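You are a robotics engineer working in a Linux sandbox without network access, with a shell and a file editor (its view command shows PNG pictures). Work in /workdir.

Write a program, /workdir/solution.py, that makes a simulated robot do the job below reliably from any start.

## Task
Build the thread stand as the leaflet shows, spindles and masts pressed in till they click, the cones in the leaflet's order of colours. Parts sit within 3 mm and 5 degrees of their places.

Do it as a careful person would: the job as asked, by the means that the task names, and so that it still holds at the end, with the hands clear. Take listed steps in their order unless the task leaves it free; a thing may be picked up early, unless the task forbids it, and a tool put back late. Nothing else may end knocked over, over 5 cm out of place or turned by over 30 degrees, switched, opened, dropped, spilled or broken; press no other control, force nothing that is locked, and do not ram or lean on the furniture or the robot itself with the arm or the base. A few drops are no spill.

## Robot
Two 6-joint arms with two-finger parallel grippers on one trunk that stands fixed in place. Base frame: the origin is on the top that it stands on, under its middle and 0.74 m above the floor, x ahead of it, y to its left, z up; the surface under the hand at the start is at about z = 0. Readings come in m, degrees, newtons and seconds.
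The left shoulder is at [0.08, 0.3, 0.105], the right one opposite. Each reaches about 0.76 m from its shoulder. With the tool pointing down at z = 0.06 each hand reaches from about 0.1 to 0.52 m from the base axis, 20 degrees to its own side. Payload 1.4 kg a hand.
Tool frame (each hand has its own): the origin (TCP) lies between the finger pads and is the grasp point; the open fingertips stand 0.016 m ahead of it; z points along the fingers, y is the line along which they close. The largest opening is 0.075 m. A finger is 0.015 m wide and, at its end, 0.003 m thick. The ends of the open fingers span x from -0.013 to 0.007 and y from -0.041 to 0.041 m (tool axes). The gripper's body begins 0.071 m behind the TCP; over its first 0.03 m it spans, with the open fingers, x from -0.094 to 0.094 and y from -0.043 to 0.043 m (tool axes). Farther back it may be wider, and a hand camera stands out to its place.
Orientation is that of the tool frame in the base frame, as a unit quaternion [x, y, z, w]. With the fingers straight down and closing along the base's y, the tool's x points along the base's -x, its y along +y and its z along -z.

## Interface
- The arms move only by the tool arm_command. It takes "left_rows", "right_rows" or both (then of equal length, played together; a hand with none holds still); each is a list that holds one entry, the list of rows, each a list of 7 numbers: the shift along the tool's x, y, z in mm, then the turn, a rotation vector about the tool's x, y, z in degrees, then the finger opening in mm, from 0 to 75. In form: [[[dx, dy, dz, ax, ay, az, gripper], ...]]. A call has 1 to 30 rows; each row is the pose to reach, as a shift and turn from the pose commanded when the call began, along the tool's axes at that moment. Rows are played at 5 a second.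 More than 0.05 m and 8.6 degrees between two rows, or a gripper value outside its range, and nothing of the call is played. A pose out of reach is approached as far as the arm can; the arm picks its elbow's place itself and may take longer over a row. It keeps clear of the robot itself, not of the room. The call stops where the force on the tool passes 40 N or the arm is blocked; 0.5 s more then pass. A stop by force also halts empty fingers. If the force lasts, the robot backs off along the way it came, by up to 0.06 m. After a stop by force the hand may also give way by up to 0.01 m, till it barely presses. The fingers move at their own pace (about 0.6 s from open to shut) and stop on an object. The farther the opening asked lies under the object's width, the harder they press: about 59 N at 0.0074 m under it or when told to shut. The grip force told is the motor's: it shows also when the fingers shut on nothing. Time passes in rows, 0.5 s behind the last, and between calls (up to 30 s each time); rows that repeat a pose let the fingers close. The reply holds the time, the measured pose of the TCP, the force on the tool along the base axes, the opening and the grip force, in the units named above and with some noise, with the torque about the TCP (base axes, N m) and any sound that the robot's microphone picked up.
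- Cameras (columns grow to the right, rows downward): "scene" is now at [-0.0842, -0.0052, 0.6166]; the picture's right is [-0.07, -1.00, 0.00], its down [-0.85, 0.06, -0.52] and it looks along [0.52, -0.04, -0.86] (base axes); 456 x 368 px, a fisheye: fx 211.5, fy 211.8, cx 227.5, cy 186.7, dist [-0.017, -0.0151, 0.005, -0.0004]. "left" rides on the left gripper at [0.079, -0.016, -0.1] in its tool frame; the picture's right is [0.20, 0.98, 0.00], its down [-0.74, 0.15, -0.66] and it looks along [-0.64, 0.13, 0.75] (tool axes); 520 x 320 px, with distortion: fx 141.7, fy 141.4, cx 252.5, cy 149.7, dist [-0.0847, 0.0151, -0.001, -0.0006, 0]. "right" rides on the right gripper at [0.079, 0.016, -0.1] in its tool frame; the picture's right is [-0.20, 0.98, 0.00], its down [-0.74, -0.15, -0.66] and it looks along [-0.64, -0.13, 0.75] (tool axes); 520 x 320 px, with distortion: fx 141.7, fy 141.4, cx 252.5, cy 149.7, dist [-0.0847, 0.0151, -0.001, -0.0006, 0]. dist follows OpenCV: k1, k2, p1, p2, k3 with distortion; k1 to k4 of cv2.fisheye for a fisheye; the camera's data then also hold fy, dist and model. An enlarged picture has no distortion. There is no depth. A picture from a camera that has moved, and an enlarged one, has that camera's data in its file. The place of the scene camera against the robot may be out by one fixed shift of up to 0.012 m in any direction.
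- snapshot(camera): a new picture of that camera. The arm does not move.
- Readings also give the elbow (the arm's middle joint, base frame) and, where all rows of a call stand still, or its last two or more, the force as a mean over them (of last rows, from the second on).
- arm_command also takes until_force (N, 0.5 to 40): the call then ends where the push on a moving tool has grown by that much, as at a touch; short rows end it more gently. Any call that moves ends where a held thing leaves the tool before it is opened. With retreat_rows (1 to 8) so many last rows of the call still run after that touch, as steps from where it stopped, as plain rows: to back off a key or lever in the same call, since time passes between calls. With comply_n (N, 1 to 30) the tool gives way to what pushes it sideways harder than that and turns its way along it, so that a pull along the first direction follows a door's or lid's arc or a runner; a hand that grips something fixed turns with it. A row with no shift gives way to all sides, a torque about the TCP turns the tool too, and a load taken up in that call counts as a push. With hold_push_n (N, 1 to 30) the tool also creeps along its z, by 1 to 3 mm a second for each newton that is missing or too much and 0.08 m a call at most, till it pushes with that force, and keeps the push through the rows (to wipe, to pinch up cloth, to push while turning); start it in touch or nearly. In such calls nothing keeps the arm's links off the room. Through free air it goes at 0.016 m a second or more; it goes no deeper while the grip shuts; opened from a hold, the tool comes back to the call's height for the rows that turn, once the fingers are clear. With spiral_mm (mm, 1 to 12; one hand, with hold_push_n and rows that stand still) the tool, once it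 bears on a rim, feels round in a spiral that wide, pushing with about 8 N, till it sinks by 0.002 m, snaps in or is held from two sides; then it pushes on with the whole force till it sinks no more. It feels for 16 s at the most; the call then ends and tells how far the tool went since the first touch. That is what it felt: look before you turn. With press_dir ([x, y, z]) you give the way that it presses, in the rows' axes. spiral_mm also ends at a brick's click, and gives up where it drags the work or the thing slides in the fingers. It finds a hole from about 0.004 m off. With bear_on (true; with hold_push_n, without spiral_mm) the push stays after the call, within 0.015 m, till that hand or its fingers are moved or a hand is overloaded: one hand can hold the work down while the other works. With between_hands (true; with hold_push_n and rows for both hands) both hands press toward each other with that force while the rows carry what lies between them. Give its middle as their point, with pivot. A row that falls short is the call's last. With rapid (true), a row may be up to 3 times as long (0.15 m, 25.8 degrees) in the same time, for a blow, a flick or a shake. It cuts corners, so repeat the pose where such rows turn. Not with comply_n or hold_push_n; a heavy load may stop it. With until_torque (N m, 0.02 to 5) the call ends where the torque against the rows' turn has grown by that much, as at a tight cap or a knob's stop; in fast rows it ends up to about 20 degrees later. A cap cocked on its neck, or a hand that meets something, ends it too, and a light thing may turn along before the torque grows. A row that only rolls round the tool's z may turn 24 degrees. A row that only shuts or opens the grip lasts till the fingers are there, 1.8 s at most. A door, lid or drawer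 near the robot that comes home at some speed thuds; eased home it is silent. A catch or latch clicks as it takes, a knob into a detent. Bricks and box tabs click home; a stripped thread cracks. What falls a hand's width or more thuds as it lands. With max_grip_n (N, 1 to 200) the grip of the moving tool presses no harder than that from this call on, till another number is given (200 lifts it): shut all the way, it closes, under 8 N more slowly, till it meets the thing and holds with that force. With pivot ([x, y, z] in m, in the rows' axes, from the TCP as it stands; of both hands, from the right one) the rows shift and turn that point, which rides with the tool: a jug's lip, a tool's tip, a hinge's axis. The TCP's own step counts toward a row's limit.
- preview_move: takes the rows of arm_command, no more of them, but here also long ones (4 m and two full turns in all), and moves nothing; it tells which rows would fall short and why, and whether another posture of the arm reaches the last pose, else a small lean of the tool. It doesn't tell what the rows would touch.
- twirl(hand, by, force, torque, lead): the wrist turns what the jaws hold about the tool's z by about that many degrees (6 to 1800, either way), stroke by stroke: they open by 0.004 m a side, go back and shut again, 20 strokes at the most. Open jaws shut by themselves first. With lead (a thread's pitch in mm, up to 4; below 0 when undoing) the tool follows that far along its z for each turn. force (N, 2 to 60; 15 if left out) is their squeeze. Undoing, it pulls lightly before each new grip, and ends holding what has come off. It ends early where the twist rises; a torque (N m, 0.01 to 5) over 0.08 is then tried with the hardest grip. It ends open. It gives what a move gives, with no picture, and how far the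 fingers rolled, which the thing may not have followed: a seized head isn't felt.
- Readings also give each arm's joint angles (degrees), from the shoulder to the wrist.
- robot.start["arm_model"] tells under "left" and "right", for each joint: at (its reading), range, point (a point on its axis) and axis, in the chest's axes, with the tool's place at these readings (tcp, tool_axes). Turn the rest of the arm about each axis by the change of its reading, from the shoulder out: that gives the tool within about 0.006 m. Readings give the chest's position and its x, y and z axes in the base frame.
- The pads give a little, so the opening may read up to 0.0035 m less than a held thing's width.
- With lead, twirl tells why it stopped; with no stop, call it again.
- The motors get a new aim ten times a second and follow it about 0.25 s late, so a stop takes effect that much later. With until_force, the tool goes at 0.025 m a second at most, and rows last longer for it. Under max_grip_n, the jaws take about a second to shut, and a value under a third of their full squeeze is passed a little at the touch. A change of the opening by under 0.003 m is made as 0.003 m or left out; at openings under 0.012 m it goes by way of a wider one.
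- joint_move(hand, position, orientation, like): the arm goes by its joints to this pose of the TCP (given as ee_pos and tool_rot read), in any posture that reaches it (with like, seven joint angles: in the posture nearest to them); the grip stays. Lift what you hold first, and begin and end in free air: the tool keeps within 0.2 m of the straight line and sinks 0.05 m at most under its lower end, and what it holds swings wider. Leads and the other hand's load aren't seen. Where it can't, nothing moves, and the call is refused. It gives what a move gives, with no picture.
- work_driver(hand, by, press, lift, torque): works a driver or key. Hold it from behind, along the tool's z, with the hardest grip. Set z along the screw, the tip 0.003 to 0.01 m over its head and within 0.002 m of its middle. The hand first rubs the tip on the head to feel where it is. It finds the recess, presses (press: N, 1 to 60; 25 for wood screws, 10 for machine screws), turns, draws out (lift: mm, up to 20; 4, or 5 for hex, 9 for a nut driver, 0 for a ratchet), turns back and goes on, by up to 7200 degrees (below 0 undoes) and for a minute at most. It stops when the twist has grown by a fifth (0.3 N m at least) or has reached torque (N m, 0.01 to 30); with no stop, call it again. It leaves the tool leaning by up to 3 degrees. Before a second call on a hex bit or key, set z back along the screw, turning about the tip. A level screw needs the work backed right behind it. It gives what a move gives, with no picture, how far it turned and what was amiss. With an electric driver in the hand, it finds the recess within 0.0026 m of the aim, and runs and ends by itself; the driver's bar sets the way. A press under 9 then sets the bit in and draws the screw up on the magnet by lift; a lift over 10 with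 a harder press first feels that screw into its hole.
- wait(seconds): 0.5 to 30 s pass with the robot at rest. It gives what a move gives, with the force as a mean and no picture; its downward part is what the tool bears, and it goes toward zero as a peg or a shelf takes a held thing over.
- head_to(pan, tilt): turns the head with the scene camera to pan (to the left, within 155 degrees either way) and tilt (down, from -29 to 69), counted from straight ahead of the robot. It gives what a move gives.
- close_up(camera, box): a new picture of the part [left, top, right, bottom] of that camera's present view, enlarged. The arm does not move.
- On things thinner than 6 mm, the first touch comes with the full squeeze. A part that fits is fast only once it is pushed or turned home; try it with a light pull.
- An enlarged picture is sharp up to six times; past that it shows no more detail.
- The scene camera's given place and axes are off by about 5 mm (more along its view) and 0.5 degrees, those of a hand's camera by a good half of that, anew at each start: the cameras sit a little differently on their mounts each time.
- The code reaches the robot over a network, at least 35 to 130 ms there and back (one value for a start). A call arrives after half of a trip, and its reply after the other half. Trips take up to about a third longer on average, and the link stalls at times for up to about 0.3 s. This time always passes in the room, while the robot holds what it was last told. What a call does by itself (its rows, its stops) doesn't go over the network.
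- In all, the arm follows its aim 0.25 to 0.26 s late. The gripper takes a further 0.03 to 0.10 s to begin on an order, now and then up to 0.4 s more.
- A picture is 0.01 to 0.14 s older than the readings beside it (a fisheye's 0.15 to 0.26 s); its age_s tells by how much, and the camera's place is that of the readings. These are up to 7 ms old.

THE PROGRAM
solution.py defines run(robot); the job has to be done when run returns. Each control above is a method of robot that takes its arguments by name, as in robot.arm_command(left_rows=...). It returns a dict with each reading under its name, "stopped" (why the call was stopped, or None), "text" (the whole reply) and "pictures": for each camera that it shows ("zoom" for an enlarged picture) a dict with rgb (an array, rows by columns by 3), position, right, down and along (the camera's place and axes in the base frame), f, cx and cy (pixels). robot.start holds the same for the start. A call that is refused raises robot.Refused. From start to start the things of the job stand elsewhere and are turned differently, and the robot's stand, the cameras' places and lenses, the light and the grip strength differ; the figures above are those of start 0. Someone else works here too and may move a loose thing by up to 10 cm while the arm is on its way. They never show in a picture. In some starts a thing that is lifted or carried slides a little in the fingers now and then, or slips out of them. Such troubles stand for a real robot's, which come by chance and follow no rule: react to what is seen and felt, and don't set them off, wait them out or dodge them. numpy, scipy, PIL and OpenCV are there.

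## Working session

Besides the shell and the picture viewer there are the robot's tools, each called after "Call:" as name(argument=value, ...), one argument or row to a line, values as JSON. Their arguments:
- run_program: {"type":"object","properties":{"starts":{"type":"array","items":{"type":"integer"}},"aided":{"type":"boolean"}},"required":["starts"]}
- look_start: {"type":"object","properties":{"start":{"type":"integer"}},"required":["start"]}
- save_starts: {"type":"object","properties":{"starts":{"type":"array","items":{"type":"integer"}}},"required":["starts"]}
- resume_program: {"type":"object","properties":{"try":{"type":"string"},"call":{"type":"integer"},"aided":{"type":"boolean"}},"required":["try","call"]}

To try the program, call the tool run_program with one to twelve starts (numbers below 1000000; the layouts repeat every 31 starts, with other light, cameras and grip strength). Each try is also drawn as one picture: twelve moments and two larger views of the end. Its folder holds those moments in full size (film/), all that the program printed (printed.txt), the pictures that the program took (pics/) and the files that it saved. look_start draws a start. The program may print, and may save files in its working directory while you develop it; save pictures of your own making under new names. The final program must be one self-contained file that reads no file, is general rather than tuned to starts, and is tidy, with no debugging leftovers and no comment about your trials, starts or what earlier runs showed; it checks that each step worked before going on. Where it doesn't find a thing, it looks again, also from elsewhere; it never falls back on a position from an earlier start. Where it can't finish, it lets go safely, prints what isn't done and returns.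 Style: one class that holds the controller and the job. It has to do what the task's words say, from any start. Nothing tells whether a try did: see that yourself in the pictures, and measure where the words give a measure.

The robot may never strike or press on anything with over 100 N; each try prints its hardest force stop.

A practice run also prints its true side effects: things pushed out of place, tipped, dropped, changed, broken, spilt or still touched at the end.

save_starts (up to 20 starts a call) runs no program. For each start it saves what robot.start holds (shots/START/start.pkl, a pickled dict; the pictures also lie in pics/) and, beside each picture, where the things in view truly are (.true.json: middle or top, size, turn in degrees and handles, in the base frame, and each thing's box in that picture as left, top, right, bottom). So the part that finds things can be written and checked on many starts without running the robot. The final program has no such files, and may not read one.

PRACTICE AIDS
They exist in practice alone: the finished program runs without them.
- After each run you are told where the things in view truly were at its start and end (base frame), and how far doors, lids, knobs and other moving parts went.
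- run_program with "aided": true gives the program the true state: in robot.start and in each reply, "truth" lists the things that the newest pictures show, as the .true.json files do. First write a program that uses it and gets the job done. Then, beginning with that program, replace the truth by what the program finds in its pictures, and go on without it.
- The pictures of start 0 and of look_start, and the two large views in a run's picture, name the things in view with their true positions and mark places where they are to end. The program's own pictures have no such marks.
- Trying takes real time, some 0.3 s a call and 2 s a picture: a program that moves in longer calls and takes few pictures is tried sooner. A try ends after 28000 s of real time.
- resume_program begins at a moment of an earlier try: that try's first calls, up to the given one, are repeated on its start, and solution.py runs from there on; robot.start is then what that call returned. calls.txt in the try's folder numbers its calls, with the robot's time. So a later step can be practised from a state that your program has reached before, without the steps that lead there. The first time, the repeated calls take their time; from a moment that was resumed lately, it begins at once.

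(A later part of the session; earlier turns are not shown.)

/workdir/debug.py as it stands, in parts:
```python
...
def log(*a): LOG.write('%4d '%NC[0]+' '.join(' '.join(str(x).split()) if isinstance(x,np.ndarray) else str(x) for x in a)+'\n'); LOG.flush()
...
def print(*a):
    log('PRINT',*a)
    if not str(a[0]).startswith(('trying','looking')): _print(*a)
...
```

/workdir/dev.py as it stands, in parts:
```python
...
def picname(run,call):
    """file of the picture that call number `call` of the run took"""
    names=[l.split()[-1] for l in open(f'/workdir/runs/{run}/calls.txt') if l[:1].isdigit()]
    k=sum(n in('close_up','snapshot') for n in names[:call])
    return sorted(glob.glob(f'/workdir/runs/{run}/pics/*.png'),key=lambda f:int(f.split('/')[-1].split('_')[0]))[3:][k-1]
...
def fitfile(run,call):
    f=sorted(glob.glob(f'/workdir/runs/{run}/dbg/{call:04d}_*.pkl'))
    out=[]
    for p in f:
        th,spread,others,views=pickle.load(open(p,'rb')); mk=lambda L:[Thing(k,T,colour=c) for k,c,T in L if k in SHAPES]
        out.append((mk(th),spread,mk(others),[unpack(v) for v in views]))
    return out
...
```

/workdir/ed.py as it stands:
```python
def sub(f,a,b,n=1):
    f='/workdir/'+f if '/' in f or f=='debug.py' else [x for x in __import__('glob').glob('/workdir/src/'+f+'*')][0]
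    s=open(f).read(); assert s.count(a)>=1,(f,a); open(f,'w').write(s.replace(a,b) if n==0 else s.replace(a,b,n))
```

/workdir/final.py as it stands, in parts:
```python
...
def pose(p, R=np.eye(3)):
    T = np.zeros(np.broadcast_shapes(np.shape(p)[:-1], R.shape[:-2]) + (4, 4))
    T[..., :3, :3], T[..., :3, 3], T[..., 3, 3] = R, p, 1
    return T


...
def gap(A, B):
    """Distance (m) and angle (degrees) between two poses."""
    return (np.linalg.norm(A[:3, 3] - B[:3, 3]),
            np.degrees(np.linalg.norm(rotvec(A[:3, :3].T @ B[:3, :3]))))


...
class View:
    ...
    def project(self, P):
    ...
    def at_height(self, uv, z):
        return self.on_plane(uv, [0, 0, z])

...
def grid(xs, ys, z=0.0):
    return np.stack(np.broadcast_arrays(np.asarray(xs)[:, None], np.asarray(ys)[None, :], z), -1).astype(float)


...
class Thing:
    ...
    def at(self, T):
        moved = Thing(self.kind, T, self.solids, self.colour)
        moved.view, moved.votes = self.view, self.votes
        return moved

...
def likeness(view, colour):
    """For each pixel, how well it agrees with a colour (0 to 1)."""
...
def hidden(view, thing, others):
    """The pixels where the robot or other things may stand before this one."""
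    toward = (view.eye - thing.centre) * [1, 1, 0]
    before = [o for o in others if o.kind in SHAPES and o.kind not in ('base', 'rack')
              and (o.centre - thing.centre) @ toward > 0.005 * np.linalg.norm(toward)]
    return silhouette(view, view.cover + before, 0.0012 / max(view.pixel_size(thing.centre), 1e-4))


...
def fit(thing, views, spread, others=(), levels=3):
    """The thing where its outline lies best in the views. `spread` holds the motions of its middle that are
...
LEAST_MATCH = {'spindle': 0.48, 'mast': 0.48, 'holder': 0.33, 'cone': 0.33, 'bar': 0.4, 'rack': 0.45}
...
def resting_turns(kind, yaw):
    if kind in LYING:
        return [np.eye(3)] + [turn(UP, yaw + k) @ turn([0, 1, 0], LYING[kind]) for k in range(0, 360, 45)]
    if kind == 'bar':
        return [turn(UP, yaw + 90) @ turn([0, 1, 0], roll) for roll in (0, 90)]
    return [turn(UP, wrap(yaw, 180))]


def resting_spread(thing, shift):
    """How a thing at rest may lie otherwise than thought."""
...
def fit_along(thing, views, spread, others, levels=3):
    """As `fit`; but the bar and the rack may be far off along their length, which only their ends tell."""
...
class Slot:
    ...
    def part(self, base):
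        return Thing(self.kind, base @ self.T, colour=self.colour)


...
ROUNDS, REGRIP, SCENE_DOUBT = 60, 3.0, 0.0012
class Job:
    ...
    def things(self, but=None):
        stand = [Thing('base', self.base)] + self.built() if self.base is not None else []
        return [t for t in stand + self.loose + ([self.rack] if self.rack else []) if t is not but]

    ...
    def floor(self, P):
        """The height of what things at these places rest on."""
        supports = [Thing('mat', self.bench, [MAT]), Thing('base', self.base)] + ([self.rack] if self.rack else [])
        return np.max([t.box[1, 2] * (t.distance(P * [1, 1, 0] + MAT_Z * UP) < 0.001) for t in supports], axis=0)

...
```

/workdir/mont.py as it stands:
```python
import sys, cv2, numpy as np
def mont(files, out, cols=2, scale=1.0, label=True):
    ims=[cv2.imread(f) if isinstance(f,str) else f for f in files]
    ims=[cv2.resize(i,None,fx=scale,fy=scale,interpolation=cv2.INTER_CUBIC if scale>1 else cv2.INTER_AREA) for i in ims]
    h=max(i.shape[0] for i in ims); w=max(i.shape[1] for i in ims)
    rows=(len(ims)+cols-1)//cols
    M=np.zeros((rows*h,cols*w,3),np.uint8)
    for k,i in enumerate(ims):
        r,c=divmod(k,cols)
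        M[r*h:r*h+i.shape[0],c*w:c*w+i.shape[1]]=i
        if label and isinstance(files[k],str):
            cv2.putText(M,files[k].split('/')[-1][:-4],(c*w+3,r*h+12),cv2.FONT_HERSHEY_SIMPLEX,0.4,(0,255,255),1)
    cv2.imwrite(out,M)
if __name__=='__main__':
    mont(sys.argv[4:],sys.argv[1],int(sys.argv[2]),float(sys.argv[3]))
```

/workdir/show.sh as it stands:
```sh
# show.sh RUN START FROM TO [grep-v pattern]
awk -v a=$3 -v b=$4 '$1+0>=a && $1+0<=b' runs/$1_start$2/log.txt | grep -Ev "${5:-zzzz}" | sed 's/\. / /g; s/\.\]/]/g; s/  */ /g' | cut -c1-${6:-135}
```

```bash
cd /workdir; sh mk.sh final; grep -n "white\|PRINT" runs/037_start30/log.txt | cut -c1-170 | head -30; sh show.sh 037 30 768 800 'NOTHING' 170 | head -50; sed -n 150,175p src/55_find.py; sed -n 1,75p src/50_fit.py
```

```text
2515 final.py
8:  13 colours ['red', 'yellow', 'blue', 'white', 'green']
65:  77 found cone white [474.5 250.5 25.1] lean 94 match 0.41 seen 1.00 
433: 569 found cone white [ 641.3 -110.8 24.8] lean 94 match 0.53 seen 0.36 
477: 622 found cone white [ 637.4 -109.8 25.1] lean 94 match 0.52 seen 0.25 
520: 681 found cone white [ 637.8 -110. 25.5] lean 94 match 0.50 seen 0.32 
562: 737 found cone white [ 642.2 -110.7 25.4] lean 94 match 0.45 seen 0.46 
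603: 790 found cone white [ 633.3 -109.3 25.3] lean 94 match 0.50 seen 0.17 
605: 792 PRINT looking again: there is no way to take a cone
618: 814 found cone white [ 636.8 -110.3 25. ] lean 95 match 0.56 seen 0.17 
620: 816 PRINT looking again: there is no way to take a cone
633: 839 found cone white [ 638.7 -109.1 25.3] lean 94 match 0.48 seen 0.33 
635: 841 PRINT looking again: there is no way to take a cone
642: 850 PRINT not done: cone 4, mast 1, mast 2, the guide bar
 769 travel left p[ 8 667 289] hd 98 tilt 33 err [-1 -1.5 2.2] 0.1s
 772 fit cone d [ 2.5 11.8 0.2] [-0 0.1 -7.3] m 0.00 s 0.00 dr [0 0 0] nv 1 c [ 644.4 -104.9 25.6] lean 94.4 
 778 fit cone d [-6.1 13.4 -0.4] [-0.6 -0.1 0 ] m 0.09 s 1.00 dr [0 0 0] nv 1 c [346.5 60.7 81.6] lean 0.6 
 779 insp holder d [-0.6 0.3 0.7] lean 0.4 match 0.74 seen 1.00
 779 insp cone d [-0.5 0.3 -2.2] lean 0.2 match 0.55 seen 1.00
 779 insp cone d [-0.5 0.7 0.1] lean 0.5 match 0.60 seen 1.00
 779 insp cone d [-0.2 0.7 -0.5] lean 0.8 match 0.68 seen 1.00
 779 insp cone d [-0.5 -0 -0.6] lean 0.1 match 0.75 seen 1.00
 779 hover right ([0.06, -0.28, 0.21], 0, 25)
 781 travel right p[ 399 -180 235] hd -3 tilt 23 err [-1.4 -3.1 -0.5] 0.1s
 782 reg True [ 0 -0.1 0 ] 0
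 786 hover right ([0.09, -0.15, 0.21], 70, 25)
 787 travel right p[434 -54 232] hd 59 tilt 35 err [-0.6 -1.5 0.8] 0.0s
 788 reg True [ 0.1 -0.6 0.2] 0
 790 found cone white [ 633.3 -109.3 25.3] lean 94 match 0.50 seen 0.17 
 792 travel right p[ 8 -667 289] hd -98 tilt 33 err [ 0.2 -0 1.1] 0.1s
 792 PRINT looking again: there is no way to take a cone
 800 fit cone d [-6.1 13.4 -0.4] [-0.5 -0 -0 ] m 0.09 s 1.00 dr [0 0 0] nv 1 c [346.6 60.7 81.6] lean 0.5 
    yaw = heading(np.linalg.eigh(np.cov(near[:, :2].T))[1][:, -1])
    best = (0, None)
    for R in resting_turns(part.kind, yaw):
        height = floor(point) - ((part.corners - part.middle) @ R.T)[:, 2].min() + (0.006 if part.kind == 'bar' else 0)
        centre = view.at_height(view.project(point), height)
        guess = part.at(pose(centre - R @ part.middle, R))
        found = fit_along(guess, [view], resting_spread(guess, 0.009), others, 2)
        share, area = coverage(view, found, others)
        score = found.match * (share - 0.4) * area ** 0.5 * (1.15 if found.lean < 45 else 1)
        if part.kind == 'bar':
            score *= 0.3 + eyelet_share(view, found)
        if score > best[0] and share > 0.6 and found.match > 0.38 and found.seen > 0.15:
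            best = (score, found)
    return best[1]


def fit_anyhow(part, views, others):
    """The fallen part where two views show it, however it is turned or propped up."""
    pool = [part.at(pose(part.centre + 0.015 * UP, turn(UP, yaw) @ turn([0, 1, 0], 75)) @ pose(-part.middle))
            for yaw in range(0, 360, 45)]
    for keep, shift, angle, levels in ((5, 0.018, 14, 1), (3, 0.012, 14, 2), (2, 0.008, 10, 2), (1, 0.003, 4, 3)):
        pool = [fit(t, views, motions(shift, angle), others, levels) for t in pool]
        pool = sorted(pool, key=lambda t: -t.match)[:keep]
    return pool[0]




# ---------------------------------------------------------------- fitting solids to pictures

THREADS = ('red', 'yellow', 'blue', 'white', 'green')


def above(x, limit, width):
    return np.clip(0.5 + (x - limit) / (2 * width), 0, 1)


def likeness(view, colour):
    """For each pixel, how well it agrees with a colour (0 to 1)."""
    if colour not in view.maps:
        n = np.log((cv2.GaussianBlur(view.rgb.astype(np.float32), (0, 0), 1.0) + 3) / (np.float32(view.white) + 3))
        a, b, light = n[..., 0] - n[..., 1], n[..., 2] - n[..., 1], n.max(-1)
        tests = {'red': [(a + b, 0.25, 0.1), (a, 0.3, 0.08)],
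                 'yellow': [(-a - b, 0.22, 0.08), (a, 0.04, 0.05), (-b, 0.38, 0.08)],
                 'green': [(-a, -0.02, 0.05), (-b, 0.2, 0.08)],
                 'blue': [(a + b, 0.27, 0.06), (b, 0.3, 0.08)],
                 'navy': [(-a - b, -0.33, 0.05), (b - a, 0.22, 0.08)],
                 'white': [(a - b, -0.2, 0.05), (b - a, -0.15, 0.05), (-abs(a + b), -0.15, 0.05), (light, -1.0, 0.1)],
                 'black': [(a - b, -0.22, 0.06), (b - a, -0.17, 0.06), (-abs(a + b), -0.2, 0.06), (-light, 0.85, 0.2)],
                 'wood': [(a, 0.195, 0.025), (-b, 0.2, 0.04), (b, -0.55, 0.05)]}
        view.maps[colour] = np.min([above(*test) for test in tests[colour]], axis=0).astype(np.float32)
    return view.maps[colour]


def before_lens(corners, near=0.02):
    """Points that span what lies before the camera of a convex solid, given in the camera's frame."""
    ahead, behind = corners[corners[:, 2] > near, None], corners[corners[:, 2] <= near]
    cuts = ahead + (behind - ahead) * (ahead[..., 2:] - near) / (ahead - behind)[..., 2:]
    return np.vstack([ahead[:, 0], cuts.reshape(-1, 3)])


def silhouette(view, things, grow=0.0):
    mask = np.zeros((view.h, view.w), np.uint8)
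    for thing in things:
        for solid in thing.solids:
            p = before_lens(apply(inverse(view.T) @ thing.T, solid.corners))
            if len(p):
                uv = p[:, :2] / p[:, 2:] * view.f + view.c
                cv2.fillConvexPoly(mask, cv2.convexHull(np.round(uv * 4).astype(np.int32)), 1, shift=2)
    return cv2.dilate(mask, disc(grow)) if grow else mask


def hidden(view, thing, others):
    """The pixels where the robot or other things may stand before this one."""
    toward = (view.eye - thing.centre) * [1, 1, 0]
    before = [o for o in others if o.kind in SHAPES and o.kind not in ('base', 'rack')
              and (o.centre - thing.centre) @ toward > 0.005 * np.linalg.norm(toward)]
    return silhouette(view, view.cover + before, 0.0012 / max(view.pixel_size(thing.centre), 1e-4))


def painted(thing):
    """The solids that have the thing's colour: a cone's card tube has not."""
    return thing.solids[1:2] if thing.kind == 'cone' else thing.solids


def contour(view, thing, count):
    """Points on the thing's outline in the picture: places in the room, pixels, outward normals."""
    starts, ends, normals = [], [], []
    for solid in painted(thing):
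        corners = apply(inverse(view.T) @ thing.T, solid.corners)
        P = apply(view.T, before_lens(corners) if corners[:, 2].max() > 0.03 else corners)
        uv = view.project(P)
        ring = cv2.convexHull(uv.astype(np.float32), returnPoints=False).ravel()
        side = uv[np.roll(ring, -1)] - uv[ring]
        starts.append(P[ring])
        ends.append(P[np.roll(ring, -1)])
        normals.append(np.c_[side[:, 1], -side[:, 0]])
    starts, ends, normals = np.vstack(starts), np.vstack(ends), np.vstack(normals)
    lengths = np.linalg.norm(normals, axis=1) + 1e-9
    share = np.r_[0, np.cumsum(lengths)]
    at = np.interp((np.arange(count) + 0.5) / count * share[-1], share, np.arange(len(share)))
```

```bash
cd /workdir; sh show.sh 037 26 618 630 'insp' 190; echo; sh show.sh 037 26 668 676 insp 190; echo; sh show.sh 037 26 730 745 insp 190; echo;  sh show.sh 037 26 785 806 insp 190
```

```text
 618 glide [340.2 170.9 101.6] err [ 0.9 0.6 -0.4] F [1.3 0.1 0.5] w 37.3
 619 fingers 62.4
 620 glide [329 186.4 173.6] err [-0.9 0 -1.8] F [ 0 -0.5 -1.3] w 62.4
 621 travel left p[ 8 667 289] hd 98 tilt 33 err [ 0.3 0.8 -0.5] 0.1s
 624 === cone green -> cone 5 12s cost 0.8 left [286 564 53] lean 1 grip 15/66 | take 0.0 p[283 561 72] hd 50 tilt 16 open 61 | put 0.7 p[340 114 101] hd -60 tilt 15
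 625 travel left p[270 546 144] hd 50 tilt 16 err [-0.7 2.4 -0.6] 0.0s
 626 reg False [0 0 0] 0
 628 fit cone d [ 0.4 -0.8 0.2] [ 0.1 -0.1 -0 ] m 0.29 s 0.50 dr [0.2 0.4 0.3] nv 2 c [285.9 563.5 53.6] lean 0.8 
 628 fit cone d [ 0.4 -0.6 0.8] [ 0.3 -0.2 0.5] m 0.29 s 0.50 dr [0 0.1 0 ] nv 2 c [285.8 563.5 54.1] lean 1.0 
 628 fit cone d [-0.1 0.1 0.1] [ 0.1 -0 0.3] m 0.29 s 0.50 dr [ 0.1 -0 -0 ] nv 2 c [285.7 563.5 54.2] lean 1.1 
 628 PRINT trying again: a cone is not where it was
 629 travel left p[ 8 667 289] hd 98 tilt 33 err [ 1.6 0.9 -0.3] 0.0s

 668 reg True [ 0.1 -0.3 -0.4] 0
 672 travel left p[ 8 667 289] hd 98 tilt 33 err [1.9 3.4 2.2] 0.1s
 672 === cone yellow -> cone 2 75s cost 12.8 left [210 575 25] lean 95 grip 80/69 | take 1.4 p[202 595 30] hd -44 tilt 17 open 59 | put 7.9 p[336 281 104] hd 30 tilt 80
 673 travel left p[202 595 100] hd -44 tilt 17 err [-1.8 -0.4 1.7] 0.1s
 673 reg False [0 0 0] 0
 675 fit cone d [ 0.6 -0.1 -0.1] [0 0 1] m 0.07 s 0.50 dr [ 0 -0 -0] nv 2 c [209.7 574.2 25.2] lean 95.2 
 675 fit cone d [ 1 0.2 -1.1] [1.6 0.7 1.3] m 0.07 s 0.50 dr [-0.1 -0.1 -0.1] nv 2 c [209.8 574.5 25.6] lean 93.5 
 675 fit cone d [ 0.1 -0.1 -0.3] [0.2 0.1 0.2] m 0.07 s 0.50 dr [-0 -0.1 -0 ] nv 2 c [209.7 574.3 25.4] lean 93.3 
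 675 fit cone d [0.1 0.2 0.4] [ 0.8 -0.3 -0 ] m 0.23 s 0.38 dr [-0.1 -0 0.3] nv 2 c [216.8 592.8 59.8] lean 51.1 
 675 fit cone d [ 0.5 -0.4 -0.6] [-1 -0.3 -0.1] m 0.22 s 0.40 dr [-0.3 0.2 0 ] nv 2 c [199 578.5 67.2] lean 52.9 
 675 PRINT trying again: a cone is not where it was
 676 travel left p[ 8 667 289] hd 98 tilt 33 err [ 1.8 2.2 -0.4] 0.1s

 730 travel left p[334 207 219] hd 3 tilt 37 err [0.7 1.2 1.1] 0.0s
 731 reg True [-1 -0.8 0.5] 0
 731 hover left (array([0.1, 0.1, 0.2]), np.float64(-15.547154755925092), 25)
 732 travel left p[387 330 226] hd -25 tilt 24 err [ 0.8 -0.3 -0.2] 0.0s
 733 reg True [-0 -0.3 -1.2] 0
 733 hover left (array([0 , 0.3, 0.2]), np.float64(-26.48580440471838), 15)
 734 travel left p[345 526 241] hd -0 tilt 29 err [1.5 1.3 2.9] 0.0s
 735 reg True [ 0 -1.1 0.8] 0
 736 travel left p[ 8 667 289] hd 98 tilt 33 err [ 0.2 0.7 -0.8] 0.1s
 737 travel left p[222 560 97] hd 108 tilt 49 err [-0.6 1.4 1 ] 0.0s
 737 reg False [0 0 0] 0
 739 fit cone d [-6.9 -1.5 0.2] [ 0.1 -0 7.9] m 0.25 s 0.37 dr [-0.5 0.6 0.5] nv 2 c [214.9 578.8 25.3] lean 94.0 
 739 fit cone d [-7.2 -0.5 4 ] [-2.5 0 7.6] m 0.37 s 0.39 dr [-0.7 0.2 0.4] nv 2 c [214.4 579.6 31 ] lean 91.6 
 739 fit cone d [-0.5 0 0.3] [ 0.1 0.1 -0 ] m 0.37 s 0.40 dr [-0.2 0.3 0.1] nv 2 c [213.9 579.6 31.2] lean 91.8 
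 739 fit cone d [ 0.5 -0.6 3.7] [2.1 0.8 0.6] m 0.69 s 0.40 dr [ 1.4 -0.9 0.6] nv 2 c [217.9 559.4 52.9] lean 107.8 
 739 fit cone d [-0.4 -0.2 0.1] [0.3 1.1 0.5] m 0.44 s 0.44 dr [ 0.3 -0 0.1] nv 2 c [200.4 584.7 42.6] lean 56.3 
 740 travel left p[224 548 118] hd 117 tilt 53 err [-0.1 0.4 -0.5] 0.0s
 740 reg False [0 0 0] 0
 742 fit cone d [-4 -3.2 -0.4] [-0.7 -0 7 ] m 0.51 s 0.43 dr [ 0.9 -0.1 -0.1] nv 2 c [218.9 558.6 53.2] lean 107.1 
 742 fit cone d [-3 -2.5 -1.3] [-0.7 -1 6.7] m 0.50 s 0.43 dr [-0.1 -0.7 0.4] nv 2 c [219.9 559.2 52.7] lean 106.6 
 742 fit cone d [-0.1 -0.2 -0.7] [-0.9 -0.8 -0.1] m 0.52 s 0.43 dr [ 0.1 -0.5 0.1] nv 2 c [219.9 558.7 52.9] lean 105.4 
 743 glide [227.4 547.6 100.6] err [ 0.7 -0.1 0.3] F [-1.4 -0.5 -0.4] w 59.4
 744 glide [227.4 547.6 58.6] err [ 1.1 14.9 23.5] F [-1.9 -0.5 9.5] w 59.4
 744 PRINT trying again: something is in the way to the cone
 745 fingers 59.4

 785 glide [329.7 130.3 172.1] err [-0.7 1.1 -1.9] F [-0.3 -0.6 -1.3] w 63.4
 787 travel left p[ 8 667 289] hd 98 tilt 33 err [-0.5 1 -1.5] 0.1s
 790 === cone yellow -> a free place 102s cost 14.1 left [220 559 53] lean 105 grip 60/62 | take 4.0 p[228 548 48] hd 105 tilt 48 open 61 | put 6.9 p[445 545 68] hd -40 tilt 60
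 791 travel left p[228 548 118] hd 105 tilt 48 err [-0 1.4 0.4] 0.1s
 791 reg False [0 0 0] 0
 793 fit cone d [-1.1 1.3 -0.5] [-1 -0.9 1.3] m 0.48 s 0.44 dr [0 0.7 0.4] nv 2 c [219.9 560.3 53.5] lean 104.1 
 793 fit cone d [-0.9 0.5 -4.2] [-3.8 -6.2 1.2] m 0.53 s 0.44 dr [0.3 0.5 0.8] nv 2 c [220.9 559.1 54.2] lean 98.8 
 793 fit cone d [0.4 0.8 0.6] [ 0.1 0.1 -0.2] m 0.54 s 0.44 dr [ 0.1 -0.2 0.1] nv 2 c [221.1 559.8 54.7] lean 98.9 
 795 travel left p[263 520 121] hd 139 tilt 35 err [-0.1 1 0.3] 0.1s
 796 reg True [ 0.9 1.1 -1.1] 0
 798 fit cone d [-4.7 -4 -0 ] [-0 -0.2 9.6] m 0.18 s 0.42 dr [ 0 0.1 -0 ] nv 2 c [222.5 560.8 54.8] lean 98.8 
 798 fit cone d [ 2.7 -11.4 -15.8] [-3.3 -2.6 9.5] m 0.26 s 0.41 dr [ 0.2 -0.3 -0.9] nv 2 c [230 553.1 42.3] lean 94.7 
 798 fit cone d [-0.6 -0.4 -2.2] [-1 -1.3 1.3] m 0.26 s 0.43 dr [ 0.1 0.1 -0.4] nv 2 c [230.3 553.4 41.4] lean 93.2 
 798 fit cone d [-0.3 0.6 -0.5] [-0.3 -0.8 0.3] m 0.58 s 0.44 dr [-0.2 0 -0.1] nv 2 c [223.3 560.5 57.9] lean 45.4 
 798 fit cone d [0.2 0.1 0 ] [-0.7 0.3 0.3] m 0.42 s 0.37 dr [-0.1 0.1 0.2] nv 2 c [214.6 555.6 54.4] lean 45.5 
 799 travel left p[260 528 138] hd 139 tilt 30 err [ 1 1.2 -0.9] 0.0s
 800 reg True [ 0.3 0.1 -0 ] 0
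 802 fit cone d [ 9.3 2.8 -1.6] [ 0.2 -1 -18.3] m 0.45 s 0.42 dr [-0.4 -0.4 -0.9] nv 2 c [223.6 556.4 56.5] lean 45.0 
 802 fit cone d [ 9.9 1.3 -4.3] [ 0 -14.3 -6.8] m 0.55 s 0.40 dr [-0.1 -0.4 -0.2] nv 2 c [221.2 559.5 58.5] lean 36.4 
 802 fit cone d [ 0.4 -0.6 -0.2] [-0.7 -0.8 0.3] m 0.56 s 0.41 dr [-0.3 -0.1 0.2] nv 2 c [221.2 559.5 58.7] lean 35.4 
 803 travel left p[236 500 131] hd 104 tilt 40 err [-0 0.4 -0.5] 0.1s
 803 reg False [0 0 0] 0
 805 fit cone d [6.5 4.5 0.7] [ 0 -0.3 0 ] m 0.14 s 0.50 dr [1 0.9 1.1] nv 2 c [227.2 563.9 59.6] lean 35.3 
 805 fit cone d [11.2 9.9 -2 ] [ -1.9 -13.5 -9.7] m 0.36 s 0.50 dr [-0.9 0.2 0.4] nv 2 c [218.5 569.6 59.2] lean 30.2 
 805 fit cone d [ 0.9 -0.7 -1 ] [-1.7 -1.5 -0.7] m 0.38 s 0.50 dr [ 0.1 0.5 -0.2] nv 2 c [218.1 570.1 58.9] lean 28.6 
 805 fit cone d [-0.7 -0.1 0.3] [-0.1 0.7 -0.7] m 0.46 s 0.43 dr [-0.2 -0.1 -0.2] nv 2 c [217.2 556.3 57.4] lean 37.9 
 805 fit cone d [-0.2 -0.4 0.6] [ 0 0.3 -0.5] m 0.46 s 0.43 dr [-0 -0.3 -0.3] nv 2 c [216.9 555.7 57.9] lean 39.0 
 805 PRINT trying again: a cone does not keep still
 806 travel left p[ 8 667 289] hd 98 tilt 33 err [ 0 0.5 -0.8] 0.0s
```

```bash
cd /workdir; grep -n "found cone" runs/037_start26/log.txt | cut -c1-150; sed -n 55,75p runs/037_start30/log.txt | cut -c1-170; ls runs/037_start26/dbg | grep -E "^0(628|675|739).*jpg" | tr '\n' ' '; ls runs/037_start30/pics | grep -E "^0?(0[1-3][0-9]|07[0-9])_zoom.png" | tr '\n' ' '; python3 - <<'E'
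import cv2,glob,numpy as np
fs=[sorted(glob.glob(f'runs/037_start26/dbg/{k}_*.jpg'))[0] for k in ('0628','0675','0739')]
ims=[cv2.imread(f) for f in fs]
W=max(i.shape[1] for i in ims)
m=np.vstack([np.pad(i,((0,0),(0,W-i.shape[1]),(0,0))) for i in ims])
cv2.imwrite('view/m.png',cv2.resize(m,None,fx=0.8,fy=0.8,interpolation=cv2.INTER_AREA))
E
```

```text
15:  22 found cone red [390.8 461.3 53.6] lean 1 match 0.55 seen 1.00 
16:  23 found cone blue [212.9 494. 24.5] lean 95 match 0.47 seen 0.46 
17:  24 found cone white [310.7 461.7 53.8] lean 1 match 0.55 seen 1.00 
18:  25 found cone green [285.6 564.3 53.4] lean 1 match 0.46 seen 1.00 
65:  63 found cone yellow [209.9 574.5 25.2] lean 95 match 0.41 seen 0.58 
615: 695 found cone yellow [215.7 577.9 25.2] lean 94 match 0.38 seen 0.67 
670: 750 found cone green [288.5 571.4 48.3] lean 0 match 0.49 seen 0.85 
809: 859 found cone blue [185.4 489.9 25.7] lean 94 match 0.42 seen 1.00 
852: 903 found cone blue [197.7 466.6 53.1] lean 1 match 0.51 seen 1.00 
  58   hover left (array([0. , 0.3, 0.2]), np.float64(-45.66611867781904), 15)
  59   travel left p[344. 406. 255.] hd -7 tilt 32 err [ 1.1 0.5 -1.4] 0.0s
  60   reg True [ 0.1 2. -0.5] 0
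  61   travel left p[ 8. 667. 289.] hd 98 tilt 33 err [ 0.1 -0.5 1.1] 0.1s
  61   hover right ([0.06, -0.28, 0.21], 0, 25)
  63   travel right p[ 401. -182. 236.] hd -3 tilt 23 err [-0.7 -4.5 -2.9] 0.1s
  64   reg True [-1.4 -0.2 -0.6] 0
  69   hover right ([0.09, -0.15, 0.21], 70, 25)
  70   travel right p[433. -54. 231.] hd 59 tilt 35 err [-0.1 -2.8 0.9] 0.0s
  71   reg True [ 0.7 -0.5 0.3] 0
  77 found cone white [474.5 250.5 25.1] lean 94 match 0.41 seen 1.00 
  79   travel right p[ 8. -667. 289.] hd -98 tilt 33 err [ 2.6 -0.2 3.7] 0.1s
  82    fit cone d [ 3.8 -4.5 -0.3] [-0.1 0.1 7. ] m 0.15 s 1.00 dr [0. 0. 0.] nv 1 c [472.6 246.6 24.7] lean 94.6 
  87 ===  spindle steel -> spindle 1 0s cost 1.5 left [ 226. -144. 70.] lean 0 grip 25/82 | take 0.0 p[ 226. -144. 102.] hd -71 tilt 25 open 30 | put 0.5 p[355. 221. 96.]
  89   travel left p[ 216. -115. 170.] hd -71 tilt 25 err [ 0.2 1. -2.3] 0.1s
  90   reg True [ 1.6 -1.3 -2.8] 0
  92    fit spindle d [ 0.3 -0.1 -0. ] [-0. -0.1 -0. ] m 0.75 s 0.59 dr [-0.5 -0.1 -0.5] nv 2 c [ 225.9 -143.8 70.5] lean 0.4 
  93   glide [ 217.8 -122. 152.7] err [-1.2 0. 1.2] F [ 0.4 -0.6 1.9] w 29.7
  94   glide [ 223.9 -139.7 111.8] err [-1.3 1.3 -0.5] F [-0.4 0.7 0. ] w 29.7
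  95   glide [ 225.4 -144.1 101.5] err [-0.7 1. -0.1] F [0. 0. 1.] w 29.7
  95   settle 0 [ 0.7 -1. 0.1]
0628_080_cone.jpg 0628_081_cone.jpg 0628_082_cone.jpg 0675_086_cone.jpg 0675_087_cone.jpg 0675_088_cone.jpg 0675_089_cone.jpg 0675_090_cone.jpg 0739_097_cone.jpg 0739_098_cone.jpg 0739_099_cone.jpg 0739_100_cone.jpg 0739_101_cone.jpg 010_zoom.png 015_zoom.png 016_zoom.png 017_zoom.png 018_zoom.png 019_zoom.png 020_zoom.png 021_zoom.png 022_zoom.png 023_zoom.png 024_zoom.png 026_zoom.png 027_zoom.png 028_zoom.png 029_zoom.png 030_zoom.png 031_zoom.png 032_zoom.png 033_zoom.png 034_zoom.png 035_zoom.png 037_zoom.png 038_zoom.png 039_zoom.png 070_zoom.png 073_zoom.png 079_zoom.png 
```

View /workdir/view/m.png

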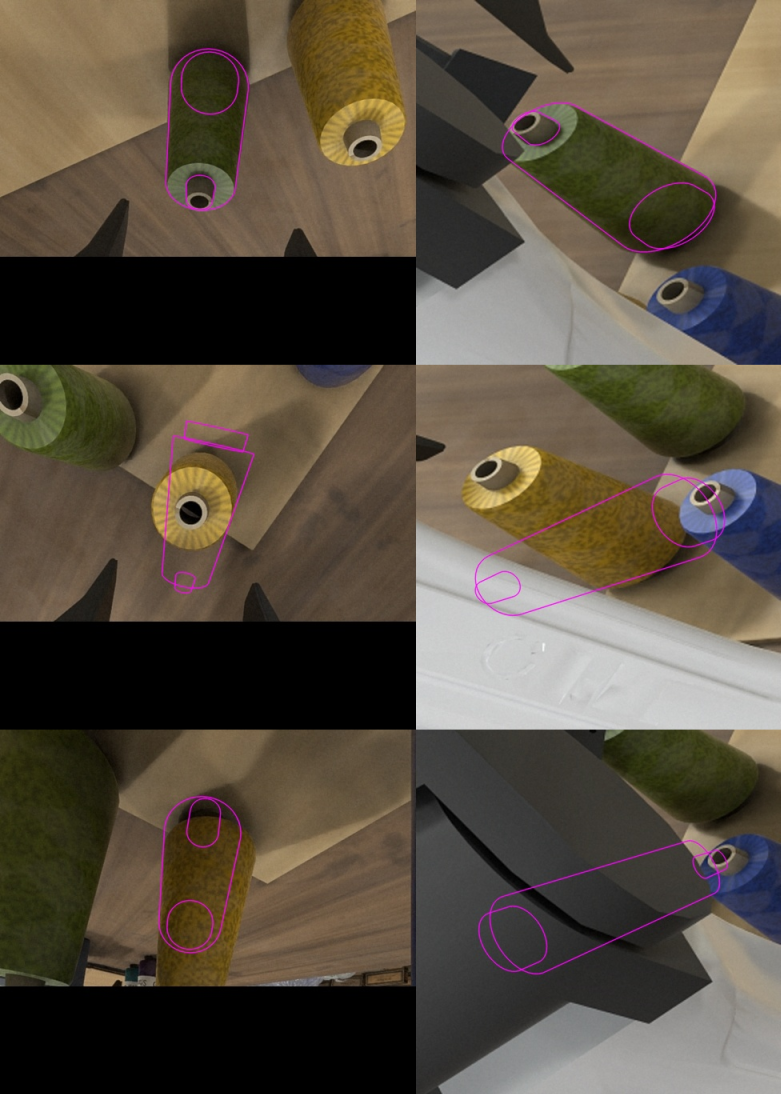

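```bash
cd /workdir; sed -n 75,164p src/50_fit.py; grep -n "def fitfile" -A14 dev.py; ls runs/037_start30/dbg | grep "^0082"; python3 - <<'E'
from dev import *
import cv2
fs=[picname('037_start30',c) for c in range(14,26)]
print([f and f[-12:] for f in fs])
ims=[cv2.imread(f) for f in fs if f]
ims=[cv2.resize(i,(int(i.shape[1]*230/i.shape[0]),230)) for i in ims]
rows=[ims[:6],ims[6:]]
W=max(sum(i.shape[1] for i in r) for r in rows)
cv2.imwrite('view/m.png',np.vstack([np.pad(np.hstack(r),((0,0),(0,W-sum(i.shape[1] for i in r)),(0,0))) for r in rows]))
E
```

```text
    at = np.interp((np.arange(count) + 0.5) / count * share[-1], share, np.arange(len(share)))
    k = np.minimum(at.astype(int), len(lengths) - 1)
    P, normals = starts[k] + (at - k)[:, None] * (ends[k] - starts[k]), normals[k] / lengths[k, None]
    uv = view.project(P)
    outer = sample(silhouette(view, [thing]), (uv + 2.2 * normals)[None])[0] < 0.3
    return P[outer], uv[outer], normals[outer]


def evidence(view, thing, uv, normals, step, half, mask):
    """For each outline point and each step along its normal, how much it looks like the thing's edge."""
    offsets = np.arange(-half - 5, half + 6) * step
    along = np.array([-2, -1, 0, 1, 2])[:, None, None, None] * np.c_[-normals[:, 1], normals[:, 0]][:, None]
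    width = max(1.0, 0.0007 / view.pixel_size(thing.centre))
    at = uv[:, None] + offsets[:, None] * normals[:, None] + along * width
    image = cv2.GaussianBlur(view.rgb.astype(np.float32), (0, 0), max(0.6, 0.6 * step))
    rgb = sample(image, at).mean(0)
    change = np.linalg.norm(np.gradient(rgb, axis=1), axis=-1) / min(step, 1.0)
    level = ndimage.uniform_filter1d(rgb.mean(-1), 7, axis=1) + 25
    table = change / (ndimage.maximum_filter1d(change, 7, axis=1) + 0.035 * level)
    if thing.colour != 'steel':
        own = ndimage.uniform_filter1d(sample(likeness(view, thing.colour), at).mean(0), 5, axis=1)
        inside, outside = np.roll(own, 3, axis=1), np.roll(own, -3, axis=1)
        table = 0.55 * table * inside * (1 - 0.6 * outside) + 0.55 * (inside - outside)
    blind = (sample(mask, at[2]) > 0.2) | (at[2] < 1).any(-1) | (at[2] > [view.w - 2, view.h - 2]).any(-1)
    blind = ndimage.maximum_filter1d(blind, 3, axis=1)
    return table[:, 5:-5], ~blind[:, 5:-5]


def motions(shift, turns, axes=np.eye(3), about=None, centre=None):
    """Rows of small motions: shifts (m) along and turns (degrees) round the axes, for `fit`."""
    rows = np.zeros((6, 6))
    rows[:3, :3], rows[3:, 3:] = (axes * shift).T, (axes * np.radians(turns)).T
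    if about is not None:
        rows[3:, :3] = np.cross(rows[3:, 3:], centre - about)
    return rows[abs(rows).sum(1) > 0]


def fit(thing, views, spread, others=(), levels=3):
    """The thing where its outline lies best in the views. `spread` holds the motions of its middle that are
    likely, one deviation each. The result's `match` tells how well it fits, `seen` how much of it shows, and
    `drift` how far off it appears in the view that has `doubts`."""
    random = np.random.default_rng(0)
    masks = [hidden(view, thing, others) for view in views]
    middle = thing.T @ pose(thing.middle)
    spreads = [np.vstack([spread, np.c_[view.doubts, np.zeros((3, 3))]]) for view in views]
    x, half = np.zeros(len(spread) + 3), 36

    def moved(motion):
        return thing.at(nudged(middle, motion) @ pose(-thing.middle))

    for width in (1.0, 0.3, 0.1)[:levels]:
        tables, slopes, shown, weights = [], [], [], []
        for view, mask, likely in zip(views, masks, spreads):
            now = moved(x @ likely)
            P, uv, normals = contour(view, now, 150)
            moves = likely[:, None, :3] + np.cross(likely[:, None, 3:], P - now.centre)
            slope = ((view.project(P + 0.05 * moves) - uv) * normals).sum(-1) / 0.05 * view.shows(P, -40)
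            step = max(0.5, 3 * width * np.linalg.norm(slope, axis=0).max(initial=0) / half)
            table, visible = evidence(view, now, uv, normals, step, half, mask)
            for other in others:
                if other.kind in ('base', 'rack') and thing.colour == 'steel':
                    visible[other.distance(P) < 0] = False
            if visible[:, half].sum() < 6:
                continue
            sector = (np.arctan2(normals[:, 1], normals[:, 0]) / np.pi * 5 + 5).astype(int)
            weight = np.bincount(sector)[sector] ** -0.4
            tables.append(np.where(visible, table, 0.25 if thing.colour == 'steel' else 0.3))
            slopes.append(slope / step)
            shown.append(visible)
            weights.append(weight / weight.sum())
        if not tables:
            return moved(x[:-3] @ spread)
        table, slope, weight = np.vstack(tables), np.hstack(slopes), np.concatenate(weights)
        table[:, [0, -1]] = 0
        rows = np.arange(len(table)) * table.shape[1]
        pool = np.zeros((1, len(x)))
        for size in 1.3 * width * 0.62 ** np.arange(10):
            steps = random.normal(size=(900, len(x))) * size * (random.random((900, len(x))) < 0.6) * slope.any(1)
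            pool = np.vstack([pool, pool[random.integers(len(pool), size=900)] + steps])
            at = np.clip(pool @ slope + half, 0, 2 * half - 1e-3)
            cell, flat = at.astype(int), table.ravel()
            values = flat[rows + cell] * (cell + 1 - at) + flat[rows + cell + 1] * (at - cell)
            order = np.argsort(((x + pool) ** 2).sum(1) / 2 - 60 * values @ weight)
            pool = pool[order[:24]]
        visible = np.vstack(shown)[np.arange(len(table)), np.round(at[order[0]]).astype(int)] * weight
        x = x + pool[0]
    now = moved(x[:-3] @ spread)
    now.drift = x[-3:] @ sum(view.doubts for view in views)
    now.match, now.seen = values[order[0]] @ visible / (visible.sum() + 0.05), visible.sum() / len(views)
    return now
42:def fitfile(run,call):
43-    f=sorted(glob.glob(f'/workdir/runs/{run}/dbg/{call:04d}_*.pkl'))
44-    out=[]
45-    for p in f:
46-        th,spread,others,views=pickle.load(open(p,'rb')); mk=lambda L:[Thing(k,T,colour=c) for k,c,T in L if k in SHAPES]
47-        out.append((mk(th),spread,mk(others),[unpack(v) for v in views]))
48-    return out
49-def regcases(run,which='False'):
50-    L=open(f'/workdir/runs/{run}/log.txt').read().split('\n'); base=None
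51-    for l in L:
52-        w=l.replace('[',' ').replace(']',' ').split()
53-        if len(w)>1 and w[1]=='base': base=pose(np.array(w[2:5],float)/1000,turn(UP,float(w[5])))
54-        if len(w)>2 and w[1]=='track' and w[2]!='FAILED': base=nudged(base,np.array([float(w[2]),float(w[3]),0,0,0,float(w[4])])/1000)
55-        if len(w)>2 and w[1]=='reg' and w[2]==which:
56-            n=int(w[0]); F=fitfile(run,n+2)
0082_008_cone.jpg
0082_008_cone.pkl
['018_zoom.png', '019_zoom.png', '020_zoom.png', '021_zoom.png', '022_zoom.png', '023_zoom.png', '024_zoom.png', '026_zoom.png', '027_zoom.png', '028_zoom.png', '029_zoom.png', '030_zoom.png']
```

View /workdir/view/m.png

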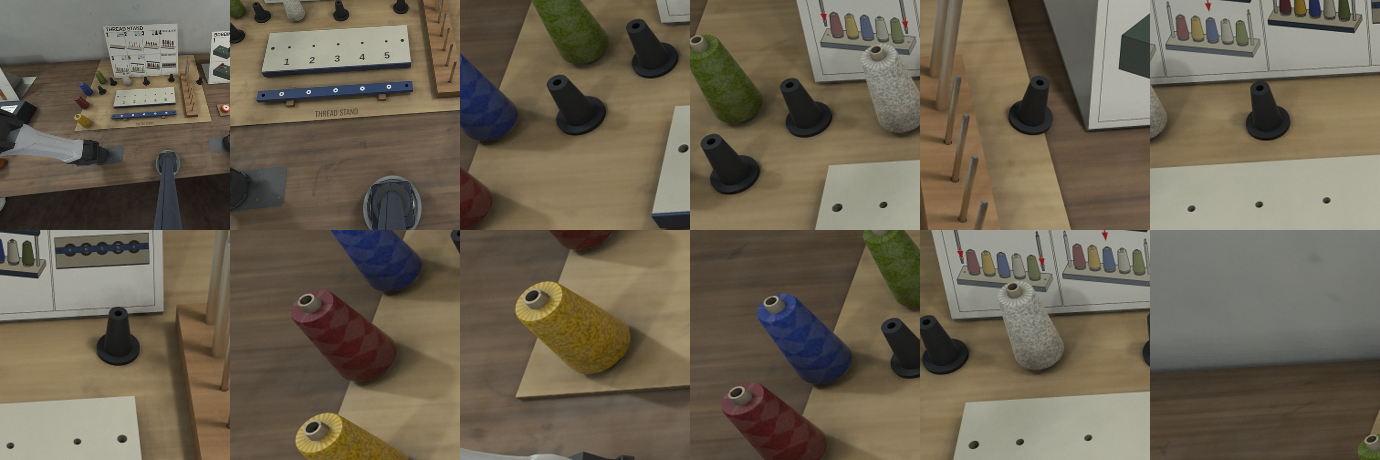

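```bash
cd /workdir; sed -n 1,41p dev.py | grep -n "def \|exec" ; cat > t92.py <<'E'
from dev import *
(th,spread,others,views)=fitfile('037_start26',628)[0]
v=views[0]; print(v.white, [ (o.kind,o.colour) for o in others][-4:])
L=likeness(v,'green'); h=hidden(v,th[1],others)
n=np.log((cv2.GaussianBlur(v.rgb.astype(np.float32),(0,0),1.0)+3)/(np.float32(v.white)+3))
for (x,y) in ((260,100),(260,150),(260,200),(235,230),(260,40),(200,100),(190,220),(330,200)):
    print(x,y,v.rgb[y,x],'a %.2f b %.2f'%(n[y,x,0]-n[y,x,1],n[y,x,2]-n[y,x,1]),'L %.2f'%L[y,x])
cv2.imwrite('view/m.png',np.hstack([np.clip(v.rgb[...,::-1]*2.0,0,255).astype(np.uint8),np.dstack([L*255,L*255,h*200]).astype(np.uint8)]))
E
python3 t92.py
```

```text
2:for f in sorted(glob.glob('/workdir/src/[1-6]*.py')): exec(compile(open(f).read(),f,'exec'))
5:def load(p):
9:def save(name,im,scale=1):
14:def last(k=1): return sorted(glob.glob('/workdir/runs/*'))[-k]
15:def survey_log(s,run='008'):
21:def draw(view,thing,im,k=1,col=(255,0,255)):
25:def crop(view,things,k=4,pad=10,size=None,lines=True):
31:def picname(run,call):
36:def pics(run,calls,cols=2,scale=1.0): mont([picname(run,c) for c in calls],'/workdir/view/m.png',cols,scale)
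37:def unpack(p):
40:        def __init__(s,c): s.corners=c
[174.9277 168.7969 148.8828] [('mast', 'steel'), ('mast', 'steel'), ('cone', 'yellow'), ('rack', 'wood')]
260 100 [47 48 22] a -0.04 b -0.59 L 1.00
260 150 [51 53 24] a -0.07 b -0.58 L 1.00
260 200 [45 48 16] a -0.11 b -0.96 L 1.00
235 230 [50 47 32] a 0.02 b -0.20 L 0.51
260 40 [59 49 32] a 0.13 b -0.27 L 0.00
200 100 [117 101  78] a 0.11 b -0.13 L 0.00
190 220 [108  88  70] a 0.16 b -0.11 L 0.00
330 200 [104  84  66] a 0.17 b -0.11 L 0.00
```

View /workdir/view/m.png

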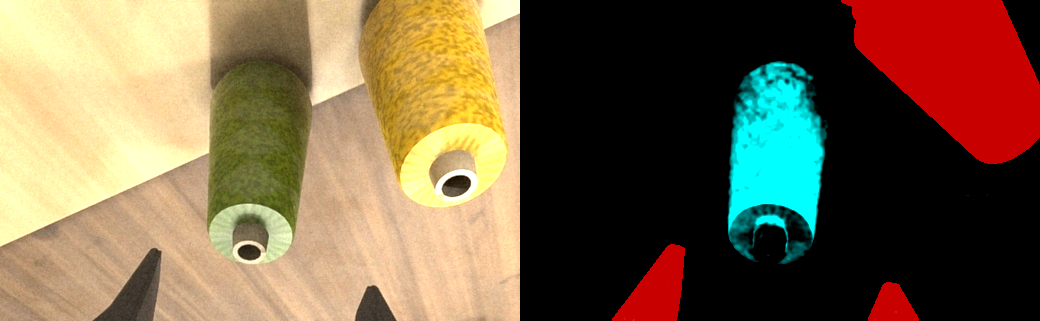

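```bash
cd /workdir; python3 - <<'E'
from ed import sub
sub('55',"""    alike = [o for o in others if o.colour == part.colour or o.kind == 'base' and part.colour in ('white', 'navy')]
""","""    pale = ('base', 'leaflet') if part.colour in ('white', 'navy') else ()
    alike = [o for o in others if o.colour == part.colour or o.kind in pale]
""")
sub('55',"""    best = (0, None)
    for R in resting_turns(part.kind, yaw):
        height = floor(point) - ((part.corners - part.middle) @ R.T)[:, 2].min() + (0.006 if part.kind == 'bar' else 0)
        centre = view.at_height(view.project(point), height)
        guess = part.at(pose(centre - R @ part.middle, R))
        found = fit_along(guess, [view], resting_spread(guess, 0.009), others, 2)
""","""    best, guesses = (0, None), []
    for R in resting_turns(part.kind, yaw):
        height = floor(point) - ((part.corners - part.middle) @ R.T)[:, 2].min() + (0.006 if part.kind == 'bar' else 0)
        guesses.append(part.at(pose(view.at_height(view.project(point), height) - R @ part.middle, R)))
    if part.kind == 'cone':
        guesses += [standing(part, view.at_height(view.project(point), z), floor) for z in (0.025, 0.08)]
    for guess in guesses:
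        found = fit_along(guess, [view], resting_spread(guess, 0.009), others, 2)
""")
sub('55',"""def identify(part, view, point, others, floor):
    \"\"\"The part at rest where it best explains the patch of its colour near `point`; None if it doesn't.\"\"\"
""","""def standing(part, point, floor):
    return part.at(pose(np.r_[point[:2], floor(point)]))


def identify(part, view, point, others, floor):
    \"\"\"The part at rest where it best explains the patch of its colour near `point`; None if it doesn't. Of a
    standing cone, the patch may be only the foot or the top.\"\"\"
""")
sub('55',"""def fit_anyhow(part, views, others):""","""def fit_standing(part, views, others, floor):
    \"\"\"The part as it would stand near the place where it was thought to lie.\"\"\"
    places = part.centre + part.height * grid([-0.25, 0, 0.25], [-0.25, 0, 0.25]).reshape(-1, 3)
    pool = [standing(part, place, floor) for place in places]
    best = max((fit(t, views, resting_spread(t, 0.009), others, 2) for t in pool), key=lambda t: t.match)
    return fit(best, views, resting_spread(best, 0.003), others)


def fit_anyhow(part, views, others):""")
sub('70',"identify(part, view, point, self.things() + found, self.floor)","identify(part, view, point, self.things() + found + fixed, self.floor)")
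sub('70',"""        if len(views) > 1 and part.lean > 25 and found.match < 0.45 and part.kind in ('cone', 'holder'):
            free = fit_anyhow(part, views, others)
""","""        if part.kind in TAPERED and part.lean > 25 and found.match < 0.55:
            found = max(found, fit_standing(part, views, others, self.floor), key=lambda f: f.match)
        if part.kind in TAPERED and found.lean > 25 and found.match < 0.45 and len(views) > 1:
            free = fit_anyhow(part, views, others)
""")
sub('70',"""        return found if found.match > LEAST_MATCH[part.kind] else None

    def fit_lying_rod""","""        unmoved = part.kind in TAPERED and part.lean < 10 and gap(found.T, part.T)[0] < 0.004
        return found if found.match > LEAST_MATCH[part.kind] - 0.07 * unmoved else None

    def fit_lying_rod""")
sub('70',"if part.kind in ('cone', 'holder') and part.lean > 45 else (0,)","if part.kind in TAPERED and part.lean > 45 else (0,)")
sub('55',"RODS = ('spindle', 'mast')","RODS, TAPERED = ('spindle', 'mast'), ('cone', 'holder')")
sub('70',"""        return part and all(t.kind != part.kind or np.linalg.norm(t.centre - part.centre) > 0.006 for t in self.mirages)
""","""        return part and all(np.linalg.norm(t.centre - part.centre) > (0.012 if t.lean > 45 and t.kind in TAPERED
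                                                                      else 0.006)
                            for t in self.mirages if t.kind == part.kind)
""")
sub('70',"""        stuck = 0
        for _ in range(ROUNDS):""","""        stuck = []
        for _ in range(ROUNDS):""")
sub('70',"""            if not slots or stuck > 2:
""","""            if not slots or stuck.count(slots) > 2:
""")
sub('70',"""                self.loose, self.mirages, stuck = [t for t in self.loose if t.kind != slots[0].kind], [], stuck + 1
""","""                stuck.append(slots)
                self.mirages = [t for t in self.loose if t.kind == slots[0].kind]
                self.loose = [t for t in self.loose if t.kind != slots[0].kind]
""")
E
grep -n "def grid" -A4 src/*.py; sh show.sh 037 26 360 374 insp 190; sed -n 5,8p dev.py; sed -n 37,41p dev.py; cat runs/037_start30/pics/029_zoom.json | head -c 400
```

```text
src/30_base.py:17:def grid(xs, ys, z=0.0):
src/30_base.py-18-    return np.stack(np.broadcast_arrays(np.asarray(xs)[:, None], np.asarray(ys)[None, :], z), -1).astype(float)
src/30_base.py-19-
src/30_base.py-20-
src/30_base.py-21-BASE_TOP = grid(np.linspace(BASE_FRONT, BASE_BACK, 6), np.linspace(-BASE_HALF, BASE_HALF, 18)).reshape(-1, 3)
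 360 glide [325 34.3 139.7] err [-0.5 1.1 -2.6] F [1.7 1.8 0.1] w 29.7
 362 travel right p[ 8 -667 289] hd -98 tilt 33 err [-0 -3.7 -6.5] 0.2s
 365 === holder black -> holder 1 1s cost 3.9 left [227 -96 31] lean 0 grip 10/42 | take 0.0 p[226 -93 48] hd -68 tilt 10 open 47 | put 3.3 p[341 339 72] hd 50 tilt 10
 367 travel left p[221 -81 122] hd -68 tilt 10 err [0.5 1.5 1.6] 0.1s
 368 reg False [0 0 0] 0
 370 fit holder d [ 0.2 -0.2 -0.3] [-0.2 0.2 -0 ] m 0.69 s 0.93 dr [ 1.2 0.9 -0.6] nv 2 c [227.2 -96.2 31.2] lean 0.2 
 371 glide [222.9 -83.2 102.7] err [0 0.2 2 ] F [-0.7 0.9 -0.6] w 46.9
 372 glide [225.8 -90.4 58.4] err [-1.5 1.3 13.9] F [ 1.9 -2.6 9.5] w 46.9
 372 PRINT trying again: something is in the way to the holder
 373 fingers 46.9
def load(p):
    p=p[:-4] if p.endswith('.png') else p
    d=json.load(open(p+'.json')); d['rgb']=cv2.imread(p+'.png')[...,::-1].copy()
    return View(d)
def unpack(p):
    d,jpg,T,white,cover=p; d=dict(d); d['rgb']=cv2.imdecode(jpg,1); v=View(d,T,white)
    class S:
        def __init__(s,c): s.corners=c
    v.cover=[Thing('robot',T,[S(c) for c in cs]) for T,cs in cover]; return v
{"position": [-0.0793, -0.0071, 0.6219], "right": [-0.0873, -0.9962, 0.0], "down": [-0.8159, 0.0715, -0.5737], "along": [0.5715, -0.0501, -0.8191], "f": 1701.1, "cx": 808.7, "cy": 392.3, "age_s": 0.2}
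```

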